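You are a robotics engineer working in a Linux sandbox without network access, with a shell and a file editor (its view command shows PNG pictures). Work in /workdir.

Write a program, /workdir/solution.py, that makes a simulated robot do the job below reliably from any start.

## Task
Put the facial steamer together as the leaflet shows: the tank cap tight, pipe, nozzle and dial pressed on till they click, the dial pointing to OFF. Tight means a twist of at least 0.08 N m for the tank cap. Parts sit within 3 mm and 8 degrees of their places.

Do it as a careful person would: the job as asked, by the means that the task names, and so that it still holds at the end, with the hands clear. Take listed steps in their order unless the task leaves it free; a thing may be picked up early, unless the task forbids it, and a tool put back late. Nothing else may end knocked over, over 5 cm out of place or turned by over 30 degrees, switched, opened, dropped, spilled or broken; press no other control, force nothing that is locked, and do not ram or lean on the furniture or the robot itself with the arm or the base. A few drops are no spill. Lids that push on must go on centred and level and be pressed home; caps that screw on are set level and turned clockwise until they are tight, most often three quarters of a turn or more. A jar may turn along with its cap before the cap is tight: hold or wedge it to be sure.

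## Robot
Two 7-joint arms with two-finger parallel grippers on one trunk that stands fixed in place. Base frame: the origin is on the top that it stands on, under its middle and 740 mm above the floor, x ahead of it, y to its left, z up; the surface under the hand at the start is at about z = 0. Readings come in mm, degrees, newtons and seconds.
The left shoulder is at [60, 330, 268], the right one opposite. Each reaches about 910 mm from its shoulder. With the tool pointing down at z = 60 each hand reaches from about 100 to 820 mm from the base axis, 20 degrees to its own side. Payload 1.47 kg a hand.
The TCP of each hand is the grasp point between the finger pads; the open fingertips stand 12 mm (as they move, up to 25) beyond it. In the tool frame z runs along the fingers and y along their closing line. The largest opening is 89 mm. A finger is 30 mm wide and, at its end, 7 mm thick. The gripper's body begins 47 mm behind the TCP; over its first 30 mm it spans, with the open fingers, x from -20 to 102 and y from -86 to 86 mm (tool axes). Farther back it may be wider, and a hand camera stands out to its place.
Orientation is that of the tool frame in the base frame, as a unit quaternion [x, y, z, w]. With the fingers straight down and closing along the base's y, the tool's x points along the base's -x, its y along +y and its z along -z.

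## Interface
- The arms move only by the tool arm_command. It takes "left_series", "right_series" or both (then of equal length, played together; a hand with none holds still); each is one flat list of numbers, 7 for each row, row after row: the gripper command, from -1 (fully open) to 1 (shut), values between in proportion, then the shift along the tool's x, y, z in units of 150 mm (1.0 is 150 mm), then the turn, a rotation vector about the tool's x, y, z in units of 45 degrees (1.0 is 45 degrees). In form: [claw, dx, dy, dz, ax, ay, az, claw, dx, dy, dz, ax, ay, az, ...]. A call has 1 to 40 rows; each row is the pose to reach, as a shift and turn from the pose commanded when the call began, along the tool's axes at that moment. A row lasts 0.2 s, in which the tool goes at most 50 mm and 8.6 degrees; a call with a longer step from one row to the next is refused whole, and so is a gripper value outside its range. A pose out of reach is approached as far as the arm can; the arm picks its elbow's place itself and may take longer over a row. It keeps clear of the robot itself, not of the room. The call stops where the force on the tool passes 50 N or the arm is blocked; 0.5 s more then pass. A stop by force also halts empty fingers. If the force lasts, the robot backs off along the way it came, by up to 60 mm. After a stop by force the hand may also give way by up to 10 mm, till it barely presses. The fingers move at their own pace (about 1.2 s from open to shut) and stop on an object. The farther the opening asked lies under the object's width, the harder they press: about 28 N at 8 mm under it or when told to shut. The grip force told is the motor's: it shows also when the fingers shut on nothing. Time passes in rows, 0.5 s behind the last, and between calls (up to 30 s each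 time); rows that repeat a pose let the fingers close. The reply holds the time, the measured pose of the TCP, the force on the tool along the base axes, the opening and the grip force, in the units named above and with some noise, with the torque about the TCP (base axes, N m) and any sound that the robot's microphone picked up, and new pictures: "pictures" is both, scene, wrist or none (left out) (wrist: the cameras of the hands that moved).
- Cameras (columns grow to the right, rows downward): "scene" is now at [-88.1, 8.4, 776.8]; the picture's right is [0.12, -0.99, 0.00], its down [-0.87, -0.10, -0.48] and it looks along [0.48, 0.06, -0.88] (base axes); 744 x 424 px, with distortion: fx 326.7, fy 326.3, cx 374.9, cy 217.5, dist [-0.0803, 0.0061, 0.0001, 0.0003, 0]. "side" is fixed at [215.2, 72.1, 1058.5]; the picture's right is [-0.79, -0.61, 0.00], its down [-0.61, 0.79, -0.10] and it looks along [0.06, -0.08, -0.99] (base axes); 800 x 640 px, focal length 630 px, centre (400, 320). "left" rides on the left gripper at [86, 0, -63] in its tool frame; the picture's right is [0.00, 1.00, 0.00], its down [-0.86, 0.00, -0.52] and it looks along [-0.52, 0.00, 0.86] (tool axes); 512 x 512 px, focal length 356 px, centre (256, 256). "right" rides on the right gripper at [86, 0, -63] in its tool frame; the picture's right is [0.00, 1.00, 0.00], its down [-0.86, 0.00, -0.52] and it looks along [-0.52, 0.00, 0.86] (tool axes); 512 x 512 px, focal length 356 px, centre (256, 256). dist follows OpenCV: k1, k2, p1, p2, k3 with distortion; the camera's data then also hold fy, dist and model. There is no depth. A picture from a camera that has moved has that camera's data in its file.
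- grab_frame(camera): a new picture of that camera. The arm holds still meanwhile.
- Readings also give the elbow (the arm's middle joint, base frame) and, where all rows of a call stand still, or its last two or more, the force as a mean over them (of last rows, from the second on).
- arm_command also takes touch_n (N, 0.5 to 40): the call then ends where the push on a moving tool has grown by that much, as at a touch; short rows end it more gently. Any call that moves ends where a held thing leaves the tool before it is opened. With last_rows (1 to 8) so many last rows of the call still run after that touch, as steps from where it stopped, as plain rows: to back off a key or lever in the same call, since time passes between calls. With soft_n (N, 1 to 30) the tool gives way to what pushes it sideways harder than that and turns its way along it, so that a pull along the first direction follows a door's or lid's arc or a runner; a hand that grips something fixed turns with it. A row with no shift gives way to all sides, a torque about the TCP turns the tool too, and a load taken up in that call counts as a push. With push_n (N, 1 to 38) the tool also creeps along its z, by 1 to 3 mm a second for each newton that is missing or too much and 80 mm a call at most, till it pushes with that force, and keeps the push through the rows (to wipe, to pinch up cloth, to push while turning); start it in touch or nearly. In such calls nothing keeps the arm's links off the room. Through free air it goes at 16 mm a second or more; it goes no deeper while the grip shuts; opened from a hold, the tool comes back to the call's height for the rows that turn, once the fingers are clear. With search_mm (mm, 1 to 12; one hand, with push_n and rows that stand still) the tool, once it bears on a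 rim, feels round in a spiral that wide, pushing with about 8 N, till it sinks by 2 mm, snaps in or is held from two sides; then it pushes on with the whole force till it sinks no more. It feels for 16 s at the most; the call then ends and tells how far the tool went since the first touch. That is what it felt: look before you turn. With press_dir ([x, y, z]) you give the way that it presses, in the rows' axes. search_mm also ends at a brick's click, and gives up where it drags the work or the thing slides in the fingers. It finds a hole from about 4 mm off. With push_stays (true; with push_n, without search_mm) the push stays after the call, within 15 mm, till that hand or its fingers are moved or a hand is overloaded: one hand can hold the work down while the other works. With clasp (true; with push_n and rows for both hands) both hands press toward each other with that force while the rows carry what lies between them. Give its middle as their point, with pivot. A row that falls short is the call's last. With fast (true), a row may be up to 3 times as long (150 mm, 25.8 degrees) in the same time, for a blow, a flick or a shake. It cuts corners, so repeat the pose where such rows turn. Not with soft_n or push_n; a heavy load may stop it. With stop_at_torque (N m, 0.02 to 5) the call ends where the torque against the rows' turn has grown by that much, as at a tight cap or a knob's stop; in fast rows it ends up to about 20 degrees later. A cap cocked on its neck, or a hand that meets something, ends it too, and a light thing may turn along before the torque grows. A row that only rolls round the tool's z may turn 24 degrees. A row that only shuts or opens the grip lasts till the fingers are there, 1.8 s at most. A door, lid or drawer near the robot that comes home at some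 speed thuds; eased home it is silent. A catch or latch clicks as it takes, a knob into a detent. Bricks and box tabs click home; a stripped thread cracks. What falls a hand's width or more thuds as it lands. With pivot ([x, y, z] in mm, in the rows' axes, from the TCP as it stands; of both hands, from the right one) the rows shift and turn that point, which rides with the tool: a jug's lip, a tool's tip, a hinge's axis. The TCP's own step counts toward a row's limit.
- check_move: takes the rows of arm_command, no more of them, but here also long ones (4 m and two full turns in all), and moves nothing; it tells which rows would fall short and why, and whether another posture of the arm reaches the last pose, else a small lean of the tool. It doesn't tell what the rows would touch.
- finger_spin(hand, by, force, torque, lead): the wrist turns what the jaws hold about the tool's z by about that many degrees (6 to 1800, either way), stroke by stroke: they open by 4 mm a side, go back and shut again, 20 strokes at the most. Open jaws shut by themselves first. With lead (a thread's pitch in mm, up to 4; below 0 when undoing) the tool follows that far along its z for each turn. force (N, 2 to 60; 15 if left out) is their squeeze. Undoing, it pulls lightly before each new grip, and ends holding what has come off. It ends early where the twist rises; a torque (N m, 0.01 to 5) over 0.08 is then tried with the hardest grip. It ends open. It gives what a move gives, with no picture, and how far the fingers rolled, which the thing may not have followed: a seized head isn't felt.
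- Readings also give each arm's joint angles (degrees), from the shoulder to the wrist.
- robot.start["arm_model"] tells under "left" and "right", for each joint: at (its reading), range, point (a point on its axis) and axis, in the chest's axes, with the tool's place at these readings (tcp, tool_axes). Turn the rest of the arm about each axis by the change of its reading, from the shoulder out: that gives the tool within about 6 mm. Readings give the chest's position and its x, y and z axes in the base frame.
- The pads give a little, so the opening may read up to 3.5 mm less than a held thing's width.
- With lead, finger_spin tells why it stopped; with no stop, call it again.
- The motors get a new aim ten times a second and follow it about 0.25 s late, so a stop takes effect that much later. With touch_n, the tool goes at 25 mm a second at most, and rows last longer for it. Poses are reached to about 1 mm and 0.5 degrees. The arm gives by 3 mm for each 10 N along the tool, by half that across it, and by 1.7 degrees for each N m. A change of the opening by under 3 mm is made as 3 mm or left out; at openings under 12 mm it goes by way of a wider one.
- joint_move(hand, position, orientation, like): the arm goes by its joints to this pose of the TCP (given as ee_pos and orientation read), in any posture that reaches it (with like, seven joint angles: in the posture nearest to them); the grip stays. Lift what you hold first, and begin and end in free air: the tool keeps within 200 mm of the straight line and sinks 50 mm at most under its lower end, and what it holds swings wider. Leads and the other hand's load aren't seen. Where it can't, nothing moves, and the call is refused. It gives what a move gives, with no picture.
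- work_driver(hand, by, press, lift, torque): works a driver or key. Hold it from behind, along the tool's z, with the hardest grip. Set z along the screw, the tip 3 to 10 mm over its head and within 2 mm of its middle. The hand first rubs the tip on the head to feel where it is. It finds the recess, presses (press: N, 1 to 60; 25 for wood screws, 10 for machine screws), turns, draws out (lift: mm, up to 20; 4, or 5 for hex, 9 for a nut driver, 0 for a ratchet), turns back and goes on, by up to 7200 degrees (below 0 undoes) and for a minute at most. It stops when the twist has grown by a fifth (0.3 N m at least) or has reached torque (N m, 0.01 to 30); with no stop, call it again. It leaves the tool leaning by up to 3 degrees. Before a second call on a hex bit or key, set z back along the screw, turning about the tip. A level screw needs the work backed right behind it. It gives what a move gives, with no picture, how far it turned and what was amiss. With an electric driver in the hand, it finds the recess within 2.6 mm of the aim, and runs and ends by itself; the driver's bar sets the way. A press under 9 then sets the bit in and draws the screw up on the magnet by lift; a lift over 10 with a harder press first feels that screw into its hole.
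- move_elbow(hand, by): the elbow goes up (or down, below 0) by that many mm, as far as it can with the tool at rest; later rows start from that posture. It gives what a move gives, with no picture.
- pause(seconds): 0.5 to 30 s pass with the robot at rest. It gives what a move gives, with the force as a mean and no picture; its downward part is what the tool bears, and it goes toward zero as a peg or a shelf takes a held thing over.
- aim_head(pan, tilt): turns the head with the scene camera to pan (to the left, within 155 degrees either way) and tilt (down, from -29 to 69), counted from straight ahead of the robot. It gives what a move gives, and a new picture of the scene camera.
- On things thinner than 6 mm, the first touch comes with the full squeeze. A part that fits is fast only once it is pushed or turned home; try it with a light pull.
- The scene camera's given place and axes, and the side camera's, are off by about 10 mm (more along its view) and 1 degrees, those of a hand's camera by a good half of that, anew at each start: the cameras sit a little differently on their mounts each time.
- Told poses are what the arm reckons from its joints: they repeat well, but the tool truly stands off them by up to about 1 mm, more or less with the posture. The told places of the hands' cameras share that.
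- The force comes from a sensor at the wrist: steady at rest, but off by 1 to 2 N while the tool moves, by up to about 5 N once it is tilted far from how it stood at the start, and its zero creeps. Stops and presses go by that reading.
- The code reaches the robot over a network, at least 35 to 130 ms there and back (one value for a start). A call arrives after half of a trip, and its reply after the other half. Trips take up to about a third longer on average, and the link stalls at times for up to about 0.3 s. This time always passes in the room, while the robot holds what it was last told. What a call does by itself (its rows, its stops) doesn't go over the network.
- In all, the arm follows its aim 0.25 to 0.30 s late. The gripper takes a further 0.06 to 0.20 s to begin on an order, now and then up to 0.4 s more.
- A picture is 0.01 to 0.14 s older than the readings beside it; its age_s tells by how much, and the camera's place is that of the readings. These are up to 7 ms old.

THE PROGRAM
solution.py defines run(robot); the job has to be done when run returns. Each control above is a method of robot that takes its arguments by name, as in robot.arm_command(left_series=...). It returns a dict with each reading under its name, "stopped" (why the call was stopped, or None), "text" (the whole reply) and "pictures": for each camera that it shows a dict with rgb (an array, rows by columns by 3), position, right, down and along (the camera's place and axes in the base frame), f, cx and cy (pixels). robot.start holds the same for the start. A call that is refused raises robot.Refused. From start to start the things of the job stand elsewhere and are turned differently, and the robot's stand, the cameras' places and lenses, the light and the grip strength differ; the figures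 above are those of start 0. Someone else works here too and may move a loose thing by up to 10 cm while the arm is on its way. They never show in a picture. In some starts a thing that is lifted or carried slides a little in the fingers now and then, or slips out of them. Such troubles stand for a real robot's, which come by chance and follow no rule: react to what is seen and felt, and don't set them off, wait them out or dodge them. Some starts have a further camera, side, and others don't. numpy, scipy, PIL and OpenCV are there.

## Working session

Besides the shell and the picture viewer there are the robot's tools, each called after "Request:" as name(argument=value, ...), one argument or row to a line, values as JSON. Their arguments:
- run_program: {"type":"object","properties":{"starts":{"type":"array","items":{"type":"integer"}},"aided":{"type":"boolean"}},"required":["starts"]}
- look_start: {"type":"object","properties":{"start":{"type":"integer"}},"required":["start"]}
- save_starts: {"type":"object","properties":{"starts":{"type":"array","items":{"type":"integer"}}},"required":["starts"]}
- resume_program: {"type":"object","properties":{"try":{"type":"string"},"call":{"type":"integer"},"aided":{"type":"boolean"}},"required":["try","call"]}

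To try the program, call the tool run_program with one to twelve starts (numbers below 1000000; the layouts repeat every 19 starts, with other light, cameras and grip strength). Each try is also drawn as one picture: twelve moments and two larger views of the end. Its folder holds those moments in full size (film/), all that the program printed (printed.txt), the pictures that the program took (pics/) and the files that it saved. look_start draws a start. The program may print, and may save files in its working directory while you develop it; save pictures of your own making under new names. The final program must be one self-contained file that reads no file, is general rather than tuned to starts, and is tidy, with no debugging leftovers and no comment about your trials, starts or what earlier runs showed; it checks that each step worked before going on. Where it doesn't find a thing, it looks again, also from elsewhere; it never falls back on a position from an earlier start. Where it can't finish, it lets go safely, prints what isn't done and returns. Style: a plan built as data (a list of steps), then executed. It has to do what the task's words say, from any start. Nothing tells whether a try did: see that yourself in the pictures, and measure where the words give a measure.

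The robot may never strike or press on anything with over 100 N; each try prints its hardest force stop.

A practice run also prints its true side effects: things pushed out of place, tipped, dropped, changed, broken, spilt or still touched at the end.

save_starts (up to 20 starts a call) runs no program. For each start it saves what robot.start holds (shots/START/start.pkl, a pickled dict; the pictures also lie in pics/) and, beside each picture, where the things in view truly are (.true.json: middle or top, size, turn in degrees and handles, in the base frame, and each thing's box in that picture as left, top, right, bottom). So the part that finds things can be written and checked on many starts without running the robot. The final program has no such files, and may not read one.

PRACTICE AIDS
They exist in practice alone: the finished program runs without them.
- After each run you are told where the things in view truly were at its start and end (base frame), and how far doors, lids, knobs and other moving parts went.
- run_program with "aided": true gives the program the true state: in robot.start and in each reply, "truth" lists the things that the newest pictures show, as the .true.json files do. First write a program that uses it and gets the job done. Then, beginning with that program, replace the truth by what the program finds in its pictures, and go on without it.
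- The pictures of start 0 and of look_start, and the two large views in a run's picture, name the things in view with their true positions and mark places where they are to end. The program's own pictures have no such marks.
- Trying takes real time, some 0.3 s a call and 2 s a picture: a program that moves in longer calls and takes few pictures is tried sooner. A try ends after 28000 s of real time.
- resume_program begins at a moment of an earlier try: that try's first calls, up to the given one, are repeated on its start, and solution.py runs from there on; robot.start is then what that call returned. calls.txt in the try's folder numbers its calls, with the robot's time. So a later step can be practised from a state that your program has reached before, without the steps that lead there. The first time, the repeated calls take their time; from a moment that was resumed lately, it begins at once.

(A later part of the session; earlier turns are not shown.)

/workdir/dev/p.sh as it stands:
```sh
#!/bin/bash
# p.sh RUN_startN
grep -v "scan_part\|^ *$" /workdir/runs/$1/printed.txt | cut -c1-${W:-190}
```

Request:
run_program(
  starts=[57,58,59,60,61,62,63,64],
  aided=true,
)

```text
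start 57: the program ran to its end; ended at 741 s after 423 calls; force stops 0; side effects: none; picture: runs/041_start57/film.png
truly, at the start (base frame, mm): steamer body middle [299.0, 13.0, 32.0], turned -78.0 degrees; charcoal filter middle [345.0, 257.0, 19.0], turned -90.0 degrees; water tank middle [335.0, 322.0, 53.0], turned -90.0 degrees; aroma basket middle [271.0, -175.0, 18.0], turned -95.0 degrees; aroma wick middle [340.0, -186.0, 23.0], turned -95.0 degrees; tank cap middle [275.0, 192.0, 13.0], turned -90.0 degrees; steam pipe middle [321.0, -340.0, 54.0], turned -95.0 degrees; swivel nozzle middle [320.0, -257.0, 41.0], turned -75.0 degrees; dial knob middle [345.0, 197.0, 13.0], turned -150.0 degrees; steamer leaflet middle [590.0, -49.0, 133.0], turned -77.0 degrees; left steamer tray middle [305.0, 277.0, 7.0], turned -90.0 degrees; right steamer tray middle [293.0, -262.0, 7.0], turned -95.0 degrees
truly, at the end (base frame, mm): steamer body middle [299.0, 13.0, 32.0], turned -78.0 degrees; charcoal filter middle [312.0, 59.0, 60.0], turned -62.0 degrees; water tank middle [311.0, 59.0, 94.0], turned -42.0 degrees; aroma basket middle [330.0, -25.0, 141.0], turned -83.0 degrees; aroma wick middle [331.0, -25.0, 149.0], turned -83.0 degrees; tank cap middle [311.0, 59.0, 139.0], turned -11.0 degrees; steam pipe middle [330.0, -25.0, 95.0], turned -53.0 degrees; swivel nozzle middle [321.0, -27.0, 168.0], turned -78.0 degrees; dial knob middle [263.0, 5.0, 54.0], turned -75.0 degrees; right steamer tray middle [293.0, -262.0, 7.0], turned -95.0 degrees; left steamer tray middle [305.0, 277.0, 7.0], turned -90.0 degrees; olive stock carton middle [690.0, -430.0, 55.0], turned -92.0 degrees; honey stock carton middle [690.0, 375.0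, 55.0], turned -91.0 degrees; steamer leaflet middle [590.0, -49.0, 133.0], turned -77.0 degrees; aloe stock carton middle [690.0, 615.0, 55.0], turned -88.0 degrees
                                                                                                                                                                                                                                                                                                                                                                                                                                                                                                                                                                                                                                                                                                                                                                                                                                                                                                                                                                                                                                                                                                                                                                                                                                                                                                                                                                                                                                                                                                                                                                                                                                                                                                                                                                                                                                                                                                                                                                                                                                                                                                                                                                                                                                                                                                                         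                                                                                                                                                                                                                                                                 
TROUBLES

start 58: the program ran to its end; ended at 777 s after 418 calls; force stops 0; side effects: none; picture: runs/041_start58/film.png
truly, at the start (base frame, mm): steamer body middle [180.0, -160.0, 32.0], turned -90.0 degrees; charcoal filter middle [245.0, 57.0, 19.0], turned -90.0 degrees; water tank middle [235.0, 122.0, 53.0], turned -90.0 degrees; aroma basket middle [172.0, -442.0, 18.0], turned -84.0 degrees; aroma wick middle [242.0, -439.0, 23.0], turned -84.0 degrees; tank cap middle [175.0, -8.0, 13.0], turned -90.0 degrees; steam pipe middle [253.0, -594.0, 54.0], turned -84.0 degrees; swivel nozzle middle [236.0, -513.0, 41.0], turned -64.0 degrees; dial knob middle [245.0, -3.0, 13.0], turned -150.0 degrees; steamer leaflet middle [488.0, -222.0, 133.0], turned -103.0 degrees; left steamer tray middle [205.0, 77.0, 7.0], turned -90.0 degrees; right steamer tray middle [210.0, -523.0, 7.0], turned -84.0 degrees; honey stock carton middle [590.0, 175.0, 55.0], turned -91.0 degrees
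truly, at the end (base frame, mm): steamer body middle [180.0, -160.0, 32.0], turned -90.0 degrees; charcoal filter middle [202.0, -118.0, 60.0], turned -165.0 degrees; water tank middle [202.0, -119.0, 94.0], turned -31.0 degrees; aroma basket middle [202.0, -204.0, 141.0], turned 6.0 degrees; aroma wick middle [203.0, -204.0, 149.0], turned 6.0 degrees; tank cap middle [202.0, -119.0, 139.0], turned 74.0 degrees; steam pipe middle [202.0, -204.0, 95.0], turned -54.0 degrees; swivel nozzle middle [193.0, -204.0, 168.0], turned -90.0 degrees; dial knob middle [143.0, -160.0, 54.0], turned -91.0 degrees; right steamer tray middle [210.0, -523.0, 7.0], turned -84.0 degrees; aloe stock carton middle [590.0, 415.0, 55.0], turned -88.0 degrees; honey stock carton middle [590.0, 175.0, 55.0], turned -91.0 degrees; olive stock carton middle [590.0, -630.0, 55.0], turned -92.0 degrees; left steamer tray middle [205.0, 77.0, 7.0], turned -90.0 degrees; steamer leaflet middle [488.0, -222.0, 133.0], turned -103.0 degrees
                                                                                                                                                                                                                                                                                                                                                                                                                                                                                                                                                                                                                                                                                                                                                                                                                                                                                                                                                                                                                                                                                                                                                                                                                                                                                                                                                                                                                            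                                                                                                                                                                                                                                                                                                                                                                                                                                                                                                                                                                                                                                                                                                                                                                                                                                                                                                                                                                                                                                                                                                                                                              
TROUBLES

start 59: the program ran to its end; ended at 751 s after 407 calls; force stops 0; side effects: none; picture: runs/041_start59/film.png
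truly, at the start (base frame, mm): steamer body middle [299.0, 24.0, 32.0], turned -91.0 degrees; charcoal filter middle [345.0, 257.0, 19.0], turned -90.0 degrees; water tank middle [335.0, 322.0, 53.0], turned -90.0 degrees; aroma basket middle [273.0, -227.0, 18.0], turned -76.0 degrees; aroma wick middle [342.0, -215.0, 23.0], turned -76.0 degrees; tank cap middle [275.0, 192.0, 13.0], turned -90.0 degrees; steam pipe middle [375.0, -367.0, 54.0], turned -76.0 degrees; swivel nozzle middle [347.0, -289.0, 41.0], turned -56.0 degrees; dial knob middle [345.0, 197.0, 13.0], turned -150.0 degrees; left steamer tray middle [305.0, 277.0, 7.0], turned -90.0 degrees; steamer leaflet middle [608.0, -7.0, 133.0], turned -98.0 degrees; honey stock carton middle [690.0, 375.0, 55.0], turned -91.0 degrees; right steamer tray middle [323.0, -302.0, 7.0], turned -76.0 degrees
truly, at the end (base frame, mm): steamer body middle [299.0, 24.0, 32.0], turned -91.0 degrees; charcoal filter middle [322.0, 65.0, 60.0], turned -91.0 degrees; water tank middle [322.0, 65.0, 94.0], turned -54.0 degrees; aroma basket middle [320.0, -21.0, 141.0], turned -62.0 degrees; aroma wick middle [321.0, -21.0, 149.0], turned -77.0 degrees; tank cap middle [322.0, 65.0, 139.0], turned -24.0 degrees; steam pipe middle [320.0, -20.0, 95.0], turned -32.0 degrees; swivel nozzle middle [311.0, -20.0, 168.0], turned -91.0 degrees; dial knob middle [262.0, 25.0, 54.0], turned -92.0 degrees; right steamer tray middle [323.0, -302.0, 7.0], turned -76.0 degrees; left steamer tray middle [305.0, 277.0, 7.0], turned -90.0 degrees; olive stock carton middle [690.0, -430.0, 55.0], turned -92.0 degrees; honey stock carton middle [690.0, 375.0, 55.0], turned -91.0 degrees; aloe stock carton middle [690.0, 615.0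, 55.0], turned -88.0 degrees
                                                                                                                                                                                                                                                                                                                                                                                                                                                                                                                                                                                                                                                                                                                                                                                                                                                                                                                                                                                                                                                                                                                                                                                                                                                                                                                                                                                                                                                                                                                                                                                                                                                                                                                                                                                                                                                                                                                                                                                                                                                                                                                                                                                                                                                                                                                                                                                                                                                                  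                                                                                                                        
TROUBLES

start 60: the program ran to its end; ended at 789 s after 463 calls; force stops 0; side effects: none; picture: runs/041_start60/film.png
truly, at the start (base frame, mm): steamer body middle [246.0, 41.0, 32.0], turned -90.0 degrees; charcoal filter middle [295.0, 307.0, 19.0], turned -90.0 degrees; water tank middle [285.0, 372.0, 53.0], turned -90.0 degrees; aroma basket middle [216.0, -193.0, 18.0], turned -92.0 degrees; aroma wick middle [286.0, -201.0, 23.0], turned -92.0 degrees; tank cap middle [225.0, 242.0, 13.0], turned -90.0 degrees; steam pipe middle [275.0, -356.0, 54.0], turned -92.0 degrees; swivel nozzle middle [270.0, -273.0, 41.0], turned -72.0 degrees; dial knob middle [295.0, 247.0, 13.0], turned -150.0 degrees; steamer leaflet middle [540.0, -33.0, 133.0], turned -85.0 degrees; left steamer tray middle [255.0, 327.0, 7.0], turned -90.0 degrees; right steamer tray middle [243.0, -279.0, 7.0], turned -92.0 degrees; honey stock carton middle [640.0, 425.0, 55.0], turned -91.0 degrees
truly, at the end (base frame, mm): steamer body middle [264.0, 78.0, 32.0], turned -93.0 degrees; charcoal filter middle [289.0, 118.0, 60.0], turned -78.0 degrees; water tank middle [288.0, 118.0, 94.0], turned -100.0 degrees; aroma basket middle [283.0, 32.0, 141.0], turned -81.0 degrees; aroma wick middle [283.0, 33.0, 149.0], turned -66.0 degrees; tank cap middle [288.0, 118.0, 139.0], turned 139.0 degrees; steam pipe middle [283.0, 33.0, 95.0], turned -36.0 degrees; swivel nozzle middle [274.0, 33.0, 169.0], turned -93.0 degrees; dial knob middle [227.0, 80.0, 54.0], turned -91.0 degrees; right steamer tray middle [243.0, -279.0, 7.0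], turned -92.0 degrees; left steamer tray middle [255.0, 327.0, 7.0], turned -90.0 degrees; olive stock carton middle [640.0, -380.0, 55.0], turned -92.0 degrees; honey stock carton middle [640.0, 425.0, 55.0], turned -91.0 degrees; steamer leaflet middle [540.0, -33.0, 133.0], turned -85.0 degrees; aloe stock carton middle [640.0, 665.0, 55.0], turned -88.0 degrees
                                                                                                                                                                                                                                                                                                                                                                                                                                                                                                                                                                                                                                                                                                                                                                                                                                                                                                                                                                                                                                                                                                                                                                                                                                                                                                                                                                                                                                                                                                                                                                                                                                                                                                                                                                                                                                                                                                                                                                                                                                                                                                              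                                                                                                                                                                                                                                                                                                                                                                                                                                                                            
TROUBLES

start 61: the program ran to its end; ended at 772 s after 422 calls; force stops 0; side effects: none; picture: runs/041_start61/film.png
truly, at the start (base frame, mm): steamer body middle [259.0, 73.0, 32.0], turned -109.0 degrees; charcoal filter middle [295.0, 307.0, 19.0], turned -90.0 degrees; water tank middle [285.0, 372.0, 53.0], turned -90.0 degrees; aroma basket middle [216.0, -169.0, 18.0], turned -88.0 degrees; aroma wick middle [286.0, -171.0, 23.0], turned -88.0 degrees; tank cap middle [225.0, 242.0, 13.0], turned -90.0 degrees; steam pipe middle [287.0, -326.0, 54.0], turned -88.0 degrees; swivel nozzle middle [276.0, -244.0, 41.0], turned -68.0 degrees; dial knob middle [295.0, 247.0, 13.0], turned -150.0 degrees; steamer leaflet middle [522.0, -5.0, 133.0], turned -105.0 degrees; left steamer tray middle [255.0, 327.0, 7.0], turned -90.0 degrees; right steamer tray middle [249.0, -253.0, 7.0], turned -88.0 degrees; honey stock carton middle [640.0, 425.0, 55.0], turned -91.0 degrees
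truly, at the end (base frame, mm): steamer body middle [259.0, 73.0, 32.0], turned -109.0 degrees; charcoal filter middle [294.0, 106.0, 60.0], turned -79.0 degrees; water tank middle [294.0, 105.0, 94.0], turned -105.0 degrees; aroma basket middle [267.0, 24.0, 141.0], turned -77.0 degrees; aroma wick middle [267.0, 24.0, 149.0], turned -76.0 degrees; tank cap middle [294.0, 105.0, 139.0], turned 134.0 degrees; steam pipe middle [266.0, 24.0, 95.0], turned -31.0 degrees; swivel nozzle middle [258.0, 27.0, 168.0], turned -109.0 degrees; dial knob middle [224.0, 85.0, 54.0], turned -109.0 degrees; right steamer tray middle [249.0, -253.0, 7.0], turned -88.0 degrees; left steamer tray middle [255.0, 327.0, 7.0], turned -90.0 degrees; olive stock carton middle [640.0, -380.0, 55.0], turned -92.0 degrees; honey stock carton middle [640.0, 425.0, 55.0], turned -91.0 degrees; aloe stock carton middle [640.0, 665.0, 55.0], turned -88.0 degrees; steamer leaflet middle [522.0, -5.0, 133.0], turned -105.0 degrees
                                                                                                                                                                                                                                                                                                                                                                                                                                                                                                                                                                                                                                                                                                                                                                                                                                                                                                                                                                                                                                                                                                                                                                                                                                                                                                                                                                                                                                    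                                                                                                                                                                                                                                                                                                                                                                                                                                                                                                                                                                                                                                                                                                                                                                                                                                                                                                                                                                                                                                                                                                                                                      
TROUBLES

start 62: the program ran to its end; ended at 854 s after 489 calls; force stops 0; side effects: none; picture: runs/041_start62/film.png
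truly, at the start (base frame, mm): steamer body middle [246.0, 73.0, 32.0], turned -89.0 degrees; charcoal filter middle [295.0, 307.0, 19.0], turned -90.0 degrees; water tank middle [285.0, 372.0, 53.0], turned -90.0 degrees; aroma basket middle [220.0, -197.0, 18.0], turned -76.0 degrees; aroma wick middle [289.0, -185.0, 23.0], turned -76.0 degrees; tank cap middle [225.0, 242.0, 13.0], turned -90.0 degrees; steam pipe middle [322.0, -336.0, 54.0], turned -76.0 degrees; swivel nozzle middle [294.0, -259.0, 41.0], turned -56.0 degrees; dial knob middle [295.0, 247.0, 13.0], turned -150.0 degrees; steamer leaflet middle [532.0, -8.0, 133.0], turned -84.0 degrees; right steamer tray middle [270.0, -272.0, 7.0], turned -76.0 degrees; aloe stock carton middle [640.0, 665.0, 55.0], turned -88.0 degrees; left steamer tray middle [255.0, 327.0, 7.0], turned -90.0 degrees
truly, at the end (base frame, mm): steamer body middle [246.0, 73.0, 32.0], turned -89.0 degrees; charcoal filter middle [268.0, 115.0, 60.0], turned -74.0 degrees; water tank middle [267.0, 115.0, 94.0], turned -60.0 degrees; aroma basket middle [270.0, 29.0, 141.0], turned -76.0 degrees; aroma wick middle [270.0, 30.0, 149.0], turned -63.0 degrees; tank cap middle [267.0, 115.0, 139.0], turned -15.0 degrees; steam pipe middle [269.0, 29.0, 95.0], turned -16.0 degrees; swivel nozzle middle [260.0, 29.0, 169.0], turned -89.0 degrees; dial knob middle [209.0, 72.0, 54.0], turned -88.0 degrees; right steamer tray middle [270.0, -272.0, 7.0], turned -76.0 degrees; left steamer tray middle [255.0, 327.0, 7.0], turned -90.0 degrees; olive stock carton middle [640.0, -380.0, 55.0], turned -92.0 degrees; honey stock carton middle [640.0, 425.0, 55.0], turned -91.0 degrees; steamer leaflet middle [532.0, -8.0, 133.0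], turned -84.0 degrees; aloe stock carton middle [640.0, 665.0, 55.0], turned -88.0 degrees
                                                                                                                                                                                                                                                                                                                                                                                                                                                                                                                                                                                                                                                                                                                                                                                                                                                                                                                                                                                                                                                                                                                                                                                                                                                                                                                                                                                                                                                                                                                                                                                                                                                                                                                                                                                                                                                                                                                                                                                                                                                                                                                                                                                                                                                                                                                                                                                                   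                                                                                                             
TROUBLES
 (348, 'the nozzle is 6 degrees off')
 (444, 'the dial does not go home')

start 63: the program ran to its end; ended at 770 s after 402 calls; force stops 0; side effects: none; picture: runs/041_start63/film.png
truly, at the start (base frame, mm): steamer body middle [323.0, 16.0, 32.0], turned -106.0 degrees; charcoal filter middle [345.0, 257.0, 19.0], turned -90.0 degrees; water tank middle [335.0, 322.0, 53.0], turned -90.0 degrees; aroma basket middle [277.0, -194.0, 18.0], turned -96.0 degrees; aroma wick middle [346.0, -206.0, 23.0], turned -96.0 degrees; tank cap middle [275.0, 192.0, 13.0], turned -90.0 degrees; steam pipe middle [326.0, -360.0, 54.0], turned -96.0 degrees; swivel nozzle middle [326.0, -277.0, 41.0], turned -76.0 degrees; dial knob middle [345.0, 197.0, 13.0], turned -150.0 degrees; left steamer tray middle [305.0, 277.0, 7.0], turned -90.0 degrees; right steamer tray middle [299.0, -281.0, 7.0], turned -96.0 degrees; steamer leaflet middle [598.0, -49.0, 133.0], turned -90.0 degrees; honey stock carton middle [690.0, 375.0, 55.0], turned -91.0 degrees; olive stock carton middle [690.0, -430.0, 55.0], turned -92.0 degrees
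truly, at the end (base frame, mm): steamer body middle [323.0, 16.0, 32.0], turned -106.0 degrees; charcoal filter middle [357.0, 50.0, 60.0], turned -79.0 degrees; water tank middle [356.0, 49.0, 94.0], turned -91.0 degrees; aroma basket middle [332.0, -33.0, 141.0], turned -82.0 degrees; aroma wick middle [332.0, -33.0, 149.0], turned -82.0 degrees; tank cap middle [356.0, 49.0, 139.0], turned 134.0 degrees; steam pipe middle [332.0, -33.0, 95.0], turned -53.0 degrees; swivel nozzle middle [324.0, -31.0, 168.0], turned -106.0 degrees; dial knob middle [288.0, 26.0, 54.0], turned -108.0 degrees; right steamer tray middle [299.0, -281.0, 7.0], turned -96.0 degrees; left steamer tray middle [305.0, 277.0, 7.0], turned -90.0 degrees; olive stock carton middle [690.0, -430.0, 55.0], turned -92.0 degrees; honey stock carton middle [690.0, 375.0, 55.0], turned -91.0 degrees; aloe stock carton middle [690.0, 615.0, 55.0], turned -88.0 degrees
                                                                                                                                                                                                                                                                                                                                                                                                                                                                                                                                                                                                                                                                                                                                                                                                                                                                                                                                                                                                                                                                                                                                                                                                                                                                                                                                                                                                                                                                                                        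                                                                                                                                                                                                                                                                                                                                                                                                                                                                                                                                                                                                                                                                                                                                                                                                                                                                                                                                                                                                                                                                                  
TROUBLES

start 64: the program ran to its end; ended at 796 s after 420 calls; force stops 1, the hardest at 58 N; side effects: none; picture: runs/041_start64/film.png
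truly, at the start (base frame, mm): steamer body middle [259.0, 54.0, 32.0], turned -112.0 degrees; charcoal filter middle [295.0, 307.0, 19.0], turned -90.0 degrees; water tank middle [285.0, 372.0, 53.0], turned -90.0 degrees; aroma basket middle [219.0, -195.0, 18.0], turned -94.0 degrees; aroma wick middle [288.0, -206.0, 23.0], turned -94.0 degrees; tank cap middle [225.0, 242.0, 13.0], turned -90.0 degrees; steam pipe middle [272.0, -360.0, 54.0], turned -94.0 degrees; swivel nozzle middle [270.0, -277.0, 41.0], turned -74.0 degrees; dial knob middle [295.0, 247.0, 13.0], turned -150.0 degrees; steamer leaflet middle [545.0, -30.0, 133.0], turned -84.0 degrees; right steamer tray middle [243.0, -282.0, 7.0], turned -94.0 degrees; left steamer tray middle [255.0, 327.0, 7.0], turned -90.0 degrees; honey stock carton middle [640.0, 425.0, 55.0], turned -91.0 degrees; olive stock carton middle [640.0, -380.0, 55.0], turned -92.0 degrees
truly, at the end (base frame, mm): steamer body middle [259.0, 54.0, 32.0], turned -112.0 degrees; charcoal filter middle [295.0, 85.0, 60.0], turned -97.0 degrees; water tank middle [295.0, 85.0, 94.0], turned -100.0 degrees; aroma basket middle [263.0, 5.0, 141.0], turned -85.0 degrees; aroma wick middle [264.0, 5.0, 149.0], turned -71.0 degrees; tank cap middle [295.0, 85.0, 139.0], turned 139.0 degrees; steam pipe middle [263.0, 5.0, 95.0], turned -25.0 degrees; swivel nozzle middle [255.0, 8.0, 168.0], turned -112.0 degrees; dial knob middle [225.0, 68.0, 54.0], turned -111.0 degrees; right steamer tray middle [243.0, -282.0, 7.0], turned -94.0 degrees; left steamer tray middle [255.0, 327.0, 7.0], turned -90.0 degrees; olive stock carton middle [640.0, -380.0, 55.0], turned -92.0 degrees; honey stock carton middle [640.0, 425.0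, 55.0], turned -91.0 degrees; steamer leaflet middle [545.0, -30.0, 133.0], turned -84.0 degrees; aloe stock carton middle [640.0, 665.0, 55.0], turned -88.0 degrees
                                                                                                                                                                                                                                                                                                                                                                                                                                                                                                                                                                                                                                                                                                                                                                                                                                                                                                                                                                                                                                                                                                                                                                                                                                                                                                                                                                                                                                                                                                                                                                                                                                                                                                                                                                                                                                                                                                                                                                                                                                                                                                                                                                                                                                                                                                                         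                                                                                                                                                                                                                                                                 
TROUBLES
```

```bash
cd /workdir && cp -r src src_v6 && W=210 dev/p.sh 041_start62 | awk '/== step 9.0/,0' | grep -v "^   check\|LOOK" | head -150
```

```text
== step 9.0 set_on nozzle (call 317, cpu 80)
      truth [294.0, -259.0, 41.0] -56.0 0 [4.0, 78.0]
   PICK nozzle right polar [ 17.3 253.   53.1  16.4  -0.    0.   -0. ] stretch 180 leeway 60 tilt 0->0 purchase 24 room 13.0 cpu 80
320 t550 r set_on>take>pick>come_over>fly>rise>move [269.2  28.9 229.9] yaw-119 j7 -5 F[ 0.9  1.4 -1.5] T[-0.17, 0.14, -0.01] w43.2  
321 t552 r set_on>take>pick>come_over>fly>move [ 302.4 -254.8  228.5] yaw-146 j7 -16 F[ 1.   1.1 -1.4] T[-0.16, 0.16, -0.01] w53.2  
      fit nozzle track_round>track>fit_part 0.90/1.00 e49 at[ 301.7 -254.2    4. ] moved[0.1 0.5 0. ] err[ 0.2 -0.3  0. ] -0.7
323 t554 r set_on>take>pick>come_over>lower>move [ 301.4 -254.5  229.5] yaw-146 j7 -16 F[ 1.   1.2 -1.4] T[-0.17, 0.16, 0.0] w53.2  
324 t559 r set_on>take>pick>come_over>lower>feel [ 301.6 -254.2  119.2] yaw-146 j7 -16 F[ 1.2  1.2 -1. ] T[-0.16, 0.19, 0.01] w53.2  
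      fit nozzle track_round>track>fit_part 0.92/1.00 e74 at[ 301.2 -254.3    4. ] moved[-0.5 -0.1  0. ] err[-0.3 -0.4  0. ] -0.5
326 t564 r set_on>take>pick>lower>feel [ 301.9 -254.    53.3] yaw-146 j7 -16 F[ 1.   1.3 -1.1] T[-0.19, 0.16, 0.0] w53.2  
327 t565 r set_on>take>pick>set_opening [ 301.9 -254.    53.3] yaw-146 j7 -16 F[ 1.   1.2 -1. ] T[-0.19, 0.18, 0.0] w40.0  
328 t566 r set_on>take>pick>feel [ 302.7 -254.2   68.7] yaw-146 j7 -16 F[ 1.1  1.2 -1.4] T[-0.17, 0.16, 0.0] w40.0  
330 t568 r set_on>bring>fly>rise>move [ 302.1 -253.7  248.2] yaw-146 j7 -16 F[ 0.9  1.2 -1.9] T[-0.18, 0.14, -0.01] w40.0  
331 t571 r set_on>bring>fly>move [268.   28.9 247.8] yaw-178 j7 51 F[ 1.1  1.4 -1.5] T[-0.19, 0.17, -0.01] w39.5  
      fit nozzle checked_view>see_held>fit 0.63/0.80 e36 at[268.   28.3 198.7] moved[ 0.6 -0.   0.2] err[0.1 0.2 0.7] -5.4
      held nozzle before err[-0.5  0.2  0.5] -5.4 after err[-0.5  0.2  0.5] -5.4 
      fit body set_on>bring>see_body 0.81/0.95 e212 at[245.8  72.6  -0.3] moved[-0.5  0.1 -0.3] err[-0.2 -0.4 -0.3] 0.3
333 t574 r set_on>bring>lower>move [270.4  28.7 247.7] yaw-178 j7 51 F[ 1.2  1.4 -1.5] T[-0.2, 0.18, -0.01] w39.5  
334 t575 r set_on>bring>lower>feel [270.4  28.9 229.9] yaw-178 j7 51 F[ 1.1  1.4 -1.4] T[-0.19, 0.17, 0.0] w39.5  
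      fit nozzle checked_view>see_held>fit 0.62/0.80 e35 at[270.3  28.7 180.8] moved[ 0.6 -0.  -0.1] err[-0.6 -0.4  0.8] -5.4
      held nozzle before err[-1.2 -0.4  0.9] -5.4 after err[-1.2 -0.4  0.9] -5.4 
      fit body set_on>bring>see_body 0.83/0.91 e218 at[246.   72.7  -0.1] moved[ 0.2  0.1 -0.1] err[ 0.  -0.3 -0.1] 0.3
      fit stack set_on>bring>see_seat 0.82/0.67 e56 at[246.   72.8  -0.1] moved[-0.   0.1  0. ] 
336 t577 r set_on>bring>move [269.7  29.4 225.4] yaw-179 j7 52 F[ 1.1  1.4 -1.5] T[-0.21, 0.17, 0.0] w39.5  
337 t583 r set_on>insert>feel [269.6  29.7 191.4] yaw-179 j7 53 F[ 1.   1.5 -1.3] T[-0.22, 0.2, -0.01] w39.5  ["stopped in row 26 (right hand): the force on the tool changed by as much as was asked; the command
338 t585 r set_on>insert>push [269.3  29.8 189.1] yaw-179 j7 54 F[-0.8 -1.   4.6] T[-0.35, 0.3, 0.0] w39.5 {'push_n': 6} 
339 t587 r set_on>insert>push [269.1  29.4 185.6] yaw-179 j7 53 F[-1.4 -0.2 12.5] T[-0.32, 0.33, -0.01] w39.5 {'push_n': 14} 
340 t589 r set_on>leave>let_go>set_opening [269.1  29.4 185.5] yaw-179 j7 53 F[ 1.1  1.4 -0.9] T[-0.2, 0.17, 0.0] w48.8  
341 t590 r set_on>leave>move [269.3  28.7 243.3] yaw-179 j7 51 F[ 1.3  1.6 -1.2] T[-0.22, 0.2, -0.01] w48.8  
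== step 9.1 check_aim nozzle (call 341, cpu 82)
      truth [260.0, 28.0, 174.0] -83.0 1 [136.0, 211.0]
342 t591 r check_aim>see_aim>overlook>hands_for>use>park>move [269.7  28.5 294. ] yaw-179 j7 50 F[ 1.4  1.4 -1.2] T[-0.2, 0.21, 0.0] w48.8  
343 t594 r check_aim>see_aim>overlook>hands_for>use>park>move [ 380.4 -346.5  292.1] yaw-183 j7 2 F[ 1.2  1.5 -1.2] T[-0.21, 0.19, 0.0] w40.0  
344 t595 r check_aim>see_aim>overlook>hands_for>use>park>move [ 380.5 -345.2  295.3] yaw-183 j7 2 F[ 1.5  1.4 -1.2] T[-0.21, 0.23, 0.0] w40.0  
345 pause {'seconds': 0.5}
347 t601 l check_aim>see_aim>overlook>fly>move [272.   35.6 281.9] yaw65 j7 -64 F[ 0.2 -0.1  0.1] T[0.01, 0.01, -0.02] w70.0  
      fit body check_aim>see_aim>see_body 0.79/1.00 e110 at[246.2  72.3  -0.4] moved[ 0.2 -0.4 -0.4] err[ 0.2 -0.7 -0.4] 0.1
      fit nozzle check_aim>see_aim 0.48/1.00 e10 at[268.6  27.5 134.6] moved[-0.5 -1.2 -1.3] err[-0.4 -1.6 -1.4] 178.9
      fit nozzle check_aim>see_aim 0.49/1.00 e10 at[268.5  27.5 134.6] moved[-0.5 -1.2 -1.3] err[-0.4 -1.6 -1.4] -172.1
      fit nozzle check_aim>see_aim 0.48/1.00 e10 at[268.5  27.5 134.6] moved[-0.6 -1.2 -1.4] err[-0.4 -1.6 -1.4] -158.8
      fit nozzle check_aim>see_aim 0.50/1.00 e12 at[268.6  27.6 134.2] moved[-0.5 -1.1 -1.7] err[-0.4 -1.5 -1.8] -149.8
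      fit nozzle check_aim>see_aim 0.52/1.00 e15 at[268.5  27.5 134.6] moved[-0.5 -1.2 -1.3] err[-0.4 -1.6 -1.4] -134.4
      fit nozzle check_aim>see_aim 0.49/1.00 e11 at[268.6  27.5 134.3] moved[-0.5 -1.2 -1.7] err[-0.3 -1.6 -1.7] -125.5
      fit nozzle check_aim>see_aim 0.48/1.00 e10 at[268.5  27.5 134.6] moved[-0.6 -1.2 -1.3] err[-0.4 -1.6 -1.4] -116.2
      fit nozzle check_aim>see_aim 0.47/1.00 e8 at[268.6  27.5 134.4] moved[-0.5 -1.2 -1.5] err[-0.4 -1.5 -1.6] -106.5
      fit nozzle check_aim>see_aim 0.46/1.00 e7 at[268.5  27.5 134.8] moved[-0.6 -1.2 -1.1] err[-0.4 -1.6 -1.2] -97.6
      fit nozzle check_aim>see_aim 0.47/1.00 e9 at[268.6  27.6 134. ] moved[-0.5 -1.1 -1.9] err[-0.3 -1.5 -2. ] -88.8
      fit nozzle check_aim>see_aim 0.50/1.00 e13 at[268.6  27.7 134. ] moved[-0.5 -1.  -1.9] err[-0.4 -1.4 -2. ] -77.5
      fit nozzle check_aim>see_aim 0.52/1.00 e15 at[268.6  27.7 133.8] moved[-0.5 -1.  -2.2] err[-0.4 -1.4 -2.2] -60.8
      fit nozzle check_aim>see_aim 0.54/1.00 e17 at[268.5  27.5 134.9] moved[-0.6 -1.2 -1. ] err[-0.4 -1.6 -1.1] -50.2
      fit nozzle check_aim>see_aim 0.58/1.00 e22 at[268.4  27.3 135.9] moved[-0.6 -1.4 -0. ] err[-0.5 -1.8 -0.1] -46.8
      fit nozzle check_aim>see_aim 0.56/1.00 e19 at[268.4  27.3 135.8] moved[-0.6 -1.4 -0.1] err[-0.5 -1.8 -0.2] -32.8
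      fit nozzle check_aim>see_aim 0.63/1.00 e24 at[268.4  27.3 135.9] moved[-0.6 -1.4 -0. ] err[-0.5 -1.8 -0.1] -18.0
      fit nozzle check_aim>see_aim 0.67/1.00 e30 at[268.4  27.3 136. ] moved[-0.7 -1.4  0. ] err[-0.5 -1.8 -0. ] -11.2
      fit nozzle check_aim>see_aim 0.88/1.00 e57 at[268.4  27.4 135.7] moved[-0.7 -1.4 -0.2] err[-0.6 -1.7 -0.3] -0.0
      fit nozzle check_aim>see_aim 0.69/1.00 e29 at[268.3  27.4 135.7] moved[-0.7 -1.4 -0.2] err[-0.6 -1.7 -0.3] 7.8
      fit nozzle check_aim>see_aim 0.64/1.00 e22 at[268.2  27.3 135.9] moved[-0.9 -1.4 -0.1] err[-0.8 -1.8 -0.1] 17.4
      fit nozzle check_aim>see_aim 0.63/1.00 e20 at[268.   27.1 136.6] moved[-1.  -1.6  0.6] err[-0.9 -2.   0.6] 30.7
      fit nozzle check_aim>see_aim 0.60/1.00 e16 at[268.2  27.3 135.5] moved[-0.9 -1.4 -0.4] err[-0.7 -1.8 -0.5] 44.3
      fit nozzle check_aim>see_aim 0.52/1.00 e9 at[268.4  27.6 135.6] moved[-0.7 -1.1 -0.3] err[-0.5 -1.5 -0.4] 51.8
      fit nozzle check_aim>see_aim 0.48/1.00 e6 at[269.5  29.3 135. ] moved[ 0.4  0.6 -1. ] err[ 0.6  0.2 -1. ] 64.7
      fit nozzle check_aim>see_aim 0.45/1.00 e3 at[269.2  28.9 135.8] moved[ 0.1  0.1 -0.2] err[ 0.2 -0.2 -0.2] 72.9
      fit nozzle check_aim>see_aim 0.47/1.00 e5 at[268.9  27.  136.1] moved[-0.2 -1.7  0.1] err[-0.1 -2.   0.1] 82.4
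      fit nozzle check_aim>see_aim 0.43/1.00 e-3 at[269.   26.6 136.1] moved[-0.1 -2.1  0.1] err[ 0.  -2.5  0.1] 93.2
      fit nozzle check_aim>see_aim 0.42/1.00 e2 at[268.9  26.6 136.3] moved[-0.1 -2.1  0.4] err[-0.  -2.5  0.3] 110.3
      fit nozzle check_aim>see_aim 0.42/1.00 e3 at[268.9  26.9 135.5] moved[-0.2 -1.8 -0.5] err[-0.  -2.2 -0.5] 116.3
      fit nozzle check_aim>see_aim 0.37/1.00 e-6 at[268.5  27.5 135. ] moved[-0.5 -1.2 -1. ] err[-0.4 -1.6 -1. ] 128.6
      fit nozzle check_aim>see_aim 0.41/1.00 e-2 at[268.7  27.5 134.6] moved[-0.3 -1.3 -1.4] err[-0.2 -1.6 -1.4] 137.4
      fit nozzle check_aim>see_aim 0.41/1.00 e-3 at[268.6  27.4 134.9] moved[-0.4 -1.3 -1. ] err[-0.3 -1.7 -1.1] 146.3
      fit nozzle check_aim>see_aim 0.42/1.00 e-1 at[268.6  27.4 134.7] moved[-0.4 -1.3 -1.2] err[-0.3 -1.7 -1.3] 152.6
      fit nozzle check_aim>see_aim 0.45/1.00 e3 at[268.6  27.5 134.6] moved[-0.5 -1.2 -1.4] err[-0.3 -1.6 -1.4] 166.0
!! TROUBLE the nozzle is 6 degrees off
Trying to click the nozzle onto the pipe: the nozzle is 6 degrees off.
349 pause {'seconds': 3}
== step 9.0 set_on nozzle (call 349, cpu 85)
      truth [260.0, 28.0, 174.0] -83.0 1 [136.0, 211.0]
   PICK nozzle left polar [-55.3 366.3 184.8  62.2  -1.8  -0.6   0. ] stretch 328 leeway 120 tilt 2->0 purchase 24 room 13.0 cpu 85
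352 t612 l set_on>take>pick>come_over>fly>move [268.8  29.4 229.8] yaw-173 j7 52 F[ 0.2 -0.1  0.3] T[0.01, 0.03, -0.02] w52.8  
      fit nozzle track_round>track>fit_part 0.83/1.00 e66 at[268.6  28.4 136.2] moved[0.2 1.  0.5] err[-0.4 -0.7  0.2] -0.7
354 t614 l set_on>take>pick>come_over>lower>move [268.2  28.3 251.1] yaw-173 j7 53 F[0.6 0.  0. ] T[-0.01, 0.08, -0.02] w52.8  
355 t615 l set_on>take>pick>come_over>lower>feel [268.4  28.4 250.9] yaw-173 j7 53 F[ 0.4 -0.1  0.1] T[0.01, 0.05, -0.02] w52.8  
      fit nozzle track_round>track>fit_part 0.84/1.00 e60 at[268.7  28.4 136.1] moved[ 0.1 -0.  -0. ] err[-0.2 -0.7  0.1] -0.5
357 t619 l set_on>take>pick>lower>feel [268.4  28.4 184.8] yaw-173 j7 54 F[ 0.2 -0.7  0. ] T[0.09, 0.01, 0.0] w52.8  
358 t621 l set_on>take>pick>set_opening [268.3  28.7 184.6] yaw-173 j7 54 F[0.  0.1 0.3] T[0.07, 0.02, -0.01] w40.0  
359 t622 l set_on>straighten [268.7  28.8 185.1] yaw-178 j7 49 F[-0.7  0.9  2.9] T[0.04, 0.04, 0.11] w40.0  
360 t623 l set_on>insert>feel [268.7  28.8 185.1] yaw-179 j7 48 F[ 0.2 -0.3  0.4] T[0.07, 0.04, 0.03] w40.0  ["stopped in row 3 (left hand): the force on the tool changed by as much as was asked; the commanded 
361 t625 l set_on>insert>push [268.7  28.7 185.1] yaw-179 j7 48 F[-1.4  1.8  5.5] T[0.14, 0.07, 0.02] w40.0 {'push_n': 6} 
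362 t627 l set_on>insert>push [268.6  28.9 184.6] yaw-179 j7 48 F[-1.7  1.5 13.3] T[0.11, 0.11, -0.01] w40.0 {'push_n': 14} 
363 t629 l set_on>leave>let_go>set_opening [268.6  28.9 184.5] yaw-179 j7 48 F[ 0.2 -0.2  0.1] T[0.01, 0.03, -0.01] w48.8  
364 t630 l set_on>leave>move [268.5  28.9 243.1] yaw-179 j7 48 F[ 0.2 -0.5 -0.2] T[0.07, 0.02, -0.02] w48.8  
== step 9.1 check_aim nozzle (call 364, cpu 85)
      truth [260.0, 29.0, 174.0] -89.0 0 [136.0, 211.0]
366 t631 l check_aim>see_aim>overlook>fly>rise>move [268.3  28.3 264.8] yaw-179 j7 48 F[ 0.2 -0.2 -0.2] T[0.02, 0.02, -0.02] w70.0  
367 t632 l check_aim>see_aim>overlook>fly>move [261.6  28.1 281.3] yaw-175 j7 51 F[ 0.4 -0.1 -0.1] T[0.0, 0.06, -0.01] w70.0  
      fit body check_aim>see_aim>see_body 0.85/1.00 e187 at[245.8  72.   -0.4] moved[-0.4 -0.2 -0.4] err[-0.2 -1.  -0.4] 0.3
      fit nozzle check_aim>see_aim 0.63/1.00 e23 at[268.3  28.4 135.7] moved[-0.5 -0.1 -0.1] err[-0.7 -0.7 -0.3] -174.2
      fit nozzle check_aim>see_aim 0.64/1.00 e23 at[268.   28.2 135.6] moved[-0.9 -0.3 -0.2] err[-1.  -0.9 -0.4] -164.4
      fit nozzle check_aim>see_aim 0.62/1.00 e20 at[270.8  29.5 135. ] moved[ 2.   0.9 -0.8] err[ 1.8  0.3 -1. ] -157.8
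      fit nozzle check_aim>see_aim 0.58/1.00 e14 at[270.9  29.5 136. ] moved[2.1 1.  0.2] err[ 1.9  0.4 -0. ] -144.5
      fit nozzle check_aim>see_aim 0.55/1.00 e14 at[270.6  29.3 135.9] moved[1.8 0.8 0.1] err[ 1.6  0.2 -0.1] -132.5
      fit nozzle check_aim>see_aim 0.54/1.00 e12 at[270.4  29.2 135.3] moved[ 1.5  0.7 -0.5] err[ 1.4  0.  -0.7] -123.8
      fit nozzle check_aim>see_aim 0.53/1.00 e10 at[270.2  29.1 134.7] moved[ 1.4  0.5 -1.1] err[ 1.2 -0.1 -1.3] -108.6
      fit nozzle check_aim>see_aim 0.53/1.00 e11 at[270.1  28.9 133.7] moved[ 1.2  0.4 -2.1] err[ 1.1 -0.3 -2.3] -100.1
      fit nozzle check_aim>see_aim 0.54/1.00 e14 at[270.   28.8 133.3] moved[ 1.2  0.3 -2.5] err[ 1.  -0.3 -2.7] -93.7
      fit nozzle check_aim>see_aim 0.53/1.00 e12 at[269.9  28.8 132.7] moved[ 1.   0.3 -3.1] err[ 0.9 -0.3 -3.3] -85.1
      fit nozzle check_aim>see_aim 0.58/1.00 e18 at[269.9  28.8 132.9] moved[ 1.1  0.3 -2.9] err[ 0.9 -0.3 -3.1] -69.5
      fit nozzle check_aim>see_aim 0.63/1.00 e28 at[270.   28.8 133.5] moved[ 1.2  0.3 -2.3] err[ 1.  -0.4 -2.5] -53.9
      fit nozzle check_aim>see_aim 0.66/1.00 e31 at[270.   28.8 133.9] moved[ 1.2  0.3 -1.9] err[ 1.  -0.4 -2.1] -47.0
      fit nozzle check_aim>see_aim 0.64/1.00 e29 at[270.4  28.8 135. ] moved[ 1.6  0.3 -0.8] err[ 1.4 -0.3 -1. ] -37.4
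      fit nozzle check_aim>see_aim 0.70/1.00 e38 at[270.4  28.8 134.9] moved[ 1.5  0.3 -0.8] err[ 1.4 -0.3 -1.1] -27.7
      fit nozzle check_aim>see_aim 0.75/1.00 e44 at[270.4  28.9 135.2] moved[ 1.6  0.3 -0.6] err[ 1.4 -0.3 -0.8] -3.9
      fit nozzle check_aim>see_aim 0.89/1.00 e60 at[270.4  28.8 135.3] moved[ 1.6  0.3 -0.5] err[ 1.4 -0.3 -0.7] 0.4
      fit nozzle check_aim>see_aim 0.89/1.00 e60 at[270.4  28.8 135.3] moved[ 1.6  0.3 -0.5] err[ 1.4 -0.3 -0.7] 0.4
      fit nozzle check_aim>see_aim 0.75/1.00 e44 at[270.4  28.8 135.1] moved[ 1.6  0.3 -0.7] err[ 1.4 -0.3 -0.9] 4.6
      fit nozzle check_aim>see_aim 0.71/1.00 e39 at[270.5  28.8 135.3] moved[ 1.7  0.3 -0.5] err[ 1.5 -0.3 -0.7] 24.0
      fit nozzle check_aim>see_aim 0.70/1.00 e37 at[270.4  28.8 135.2] moved[ 1.6  0.3 -0.6] err[ 1.4 -0.3 -0.8] 30.3
      fit nozzle check_aim>see_aim 0.67/1.00 e34 at[270.5  28.8 135.3] moved[ 1.7  0.3 -0.5] err[ 1.5 -0.3 -0.7] 38.8
      fit nozzle check_aim>see_aim 0.60/1.00 e24 at[270.1  28.7 134. ] moved[ 1.3  0.2 -1.8] err[ 1.1 -0.4 -2. ] 59.2
      fit nozzle check_aim>see_aim 0.61/1.00 e25 at[270.2  28.7 134.2] moved[ 1.4  0.2 -1.6] err[ 1.2 -0.4 -1.8] 70.9
      fit nozzle check_aim>see_aim 0.54/1.00 e15 at[270.2  28.7 134.1] moved[ 1.4  0.2 -1.7] err[ 1.2 -0.5 -1.9] 83.5
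      fit nozzle check_aim>see_aim 0.56/1.00 e15 at[270.2  28.6 133.8] moved[ 1.4  0.1 -2. ] err[ 1.2 -0.5 -2.2] 93.9
      fit nozzle check_aim>see_aim 0.54/1.00 e12 at[270.1  28.6 133.3] moved[ 1.2  0.1 -2.5] err[ 1.1 -0.6 -2.7] 106.6
      fit nozzle check_aim>see_aim 0.55/1.00 e13 at[270.   28.6 133.1] moved[ 1.2  0.1 -2.7] err[ 1.  -0.6 -2.9] 113.1
      fit nozzle check_aim>see_aim 0.55/1.00 e12 at[270.   28.6 133. ] moved[ 1.2  0.1 -2.8] err[ 1.  -0.6 -3. ] 123.3
      fit nozzle check_aim>see_aim 0.54/1.00 e14 at[270.4  28.4 134.1] moved[ 1.6 -0.1 -1.7] err[ 1.4 -0.7 -1.9] 134.1
      fit nozzle check_aim>see_aim 0.53/1.00 e13 at[270.6  28.4 135. ] moved[ 1.8 -0.1 -0.8] err[ 1.6 -0.8 -1. ] 142.0
      fit nozzle check_aim>see_aim 0.56/1.00 e14 at[270.9  28.3 135.9] moved[ 2.1 -0.2  0.2] err[ 1.9 -0.8 -0.1] 152.9
      fit nozzle check_aim>see_aim 0.56/1.00 e13 at[271.   28.3 135.4] moved[ 2.2 -0.2 -0.4] err[ 2.  -0.8 -0.6] 164.5
      fit nozzle check_aim>see_aim 0.62/1.00 e19 at[270.8  28.4 135. ] moved[ 2.  -0.1 -0.8] err[ 1.8 -0.8 -1. ] 175.5
== step 9.2 press_home nozzle (call 368, cpu 88)
      truth [260.0, 29.0, 174.0] -89.0 0 [136.0, 211.0]
      fit body press_home>see_body 0.86/1.00 e188 at[245.9  72.   -0.4] moved[ 0.  -0.  -0.4] err[-0.1 -1.  -0.4] 0.2
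371 t639 l press_home>set_opening [261.7  28.1 281.1] yaw-175 j7 51 F[ 0.3 -0.2 -0. ] T[0.0, 0.05, -0.01] w0.0  
372 t640 l press_home>lower>move [278.9  28.9 281.4] yaw-179 j7 50 F[ 0.1 -0.4  0.1] T[0.05, 0.01, 0.0] w0.0  
373 t643 l press_home>lower>feel [279.1  28.6 237.9] yaw-179 j7 51 F[ 0.1 -0.4 -0.1] T[0.05, 0.01, 0.0] w0.0  
374 t645 l press_home>feel [279.4  28.5 227.4] yaw-179 j7 51 F[0.  0.2 0.8] T[0.0, 0.05, -0.01] w0.0  ["stopped in row 10 (left hand): the force on the tool changed by as much as was asked; the commanded pose n
375 t647 l press_home>push [279.8  28.1 227.3] yaw-179 j7 51 F[-0.2  0.5  5.6] T[0.03, 0.18, -0.01] w0.0 {'push_n': 6} 
376 t649 l press_home>push [278.8  28.5 227. ] yaw-179 j7 51 F[ 0.5 -0.1 13. ] T[0.02, 0.17, 0.0] w0.0 {'push_n': 13} 
377 t651 l press_home>push [278.4  28.6 226.5] yaw-179 j7 51 F[-0.3  0.  19.8] T[0.04, 0.25, -0.01] w0.0 {'push_n': 20} 
378 t653 l press_home>push [277.7  29.6 222.3] yaw-179 j7 51 F[ 0.1 -0.1 23.6] T[0.01, 0.25, -0.01] w0.0 {'push_n': 26} ['heard: snap']
379 t654 l press_home>move [278.9  29.1 244.4] yaw-179 j7 51 F[ 0.1 -0.5 -0.1] T[0.07, 0.02, 0.0] w0.0  
== step 10.0 set_on dial (call 379, cpu 88)
      truth [295.0, 247.0, 13.0] -150.0 0 [4.0, 21.0]
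   PICK dial left polar [-18.9 248.   36.  123.   -0.  -22.   -0. ] stretch 137 leeway 45 tilt 0->0 purchase 9 room 13.0 cpu 89
382 t656 l set_on>take>pick>come_over>fly>rise>move [278.1  28.5 259.8] yaw-179 j7 51 F[ 0.4 -0.1 -0.2] T[0.02, 0.04, -0.01] w36.8  
383 t660 l set_on>take>pick>come_over>fly>move [294.  249.3 259.9] yaw-76 j7 96 F[ 0.3 -0.5 -0.1] T[0.05, 0.04, -0.02] w36.8  
      fit dial track_round>track>fit_part 0.92/1.00 e28 at[295.4 245.9   4. ] moved[ 0.1 -0.8  0. ] err[ 0.4 -1.1  0. ] -0.9
      mark dial yaw -149.9 true -150.0
385 t662 l set_on>take>pick>come_over>lower>move [293.9 249.3 259.7] yaw-75 j7 97 F[ 0.3 -0.3 -0.3] T[0.03, 0.04, -0.02] w36.8  
386 t671 l set_on>take>pick>come_over>lower>feel [293.6 248.7  66.5] yaw-75 j7 66 F[ 0.6 -0.3  0.3] T[0.04, 0.08, -0.04] w36.8  
```

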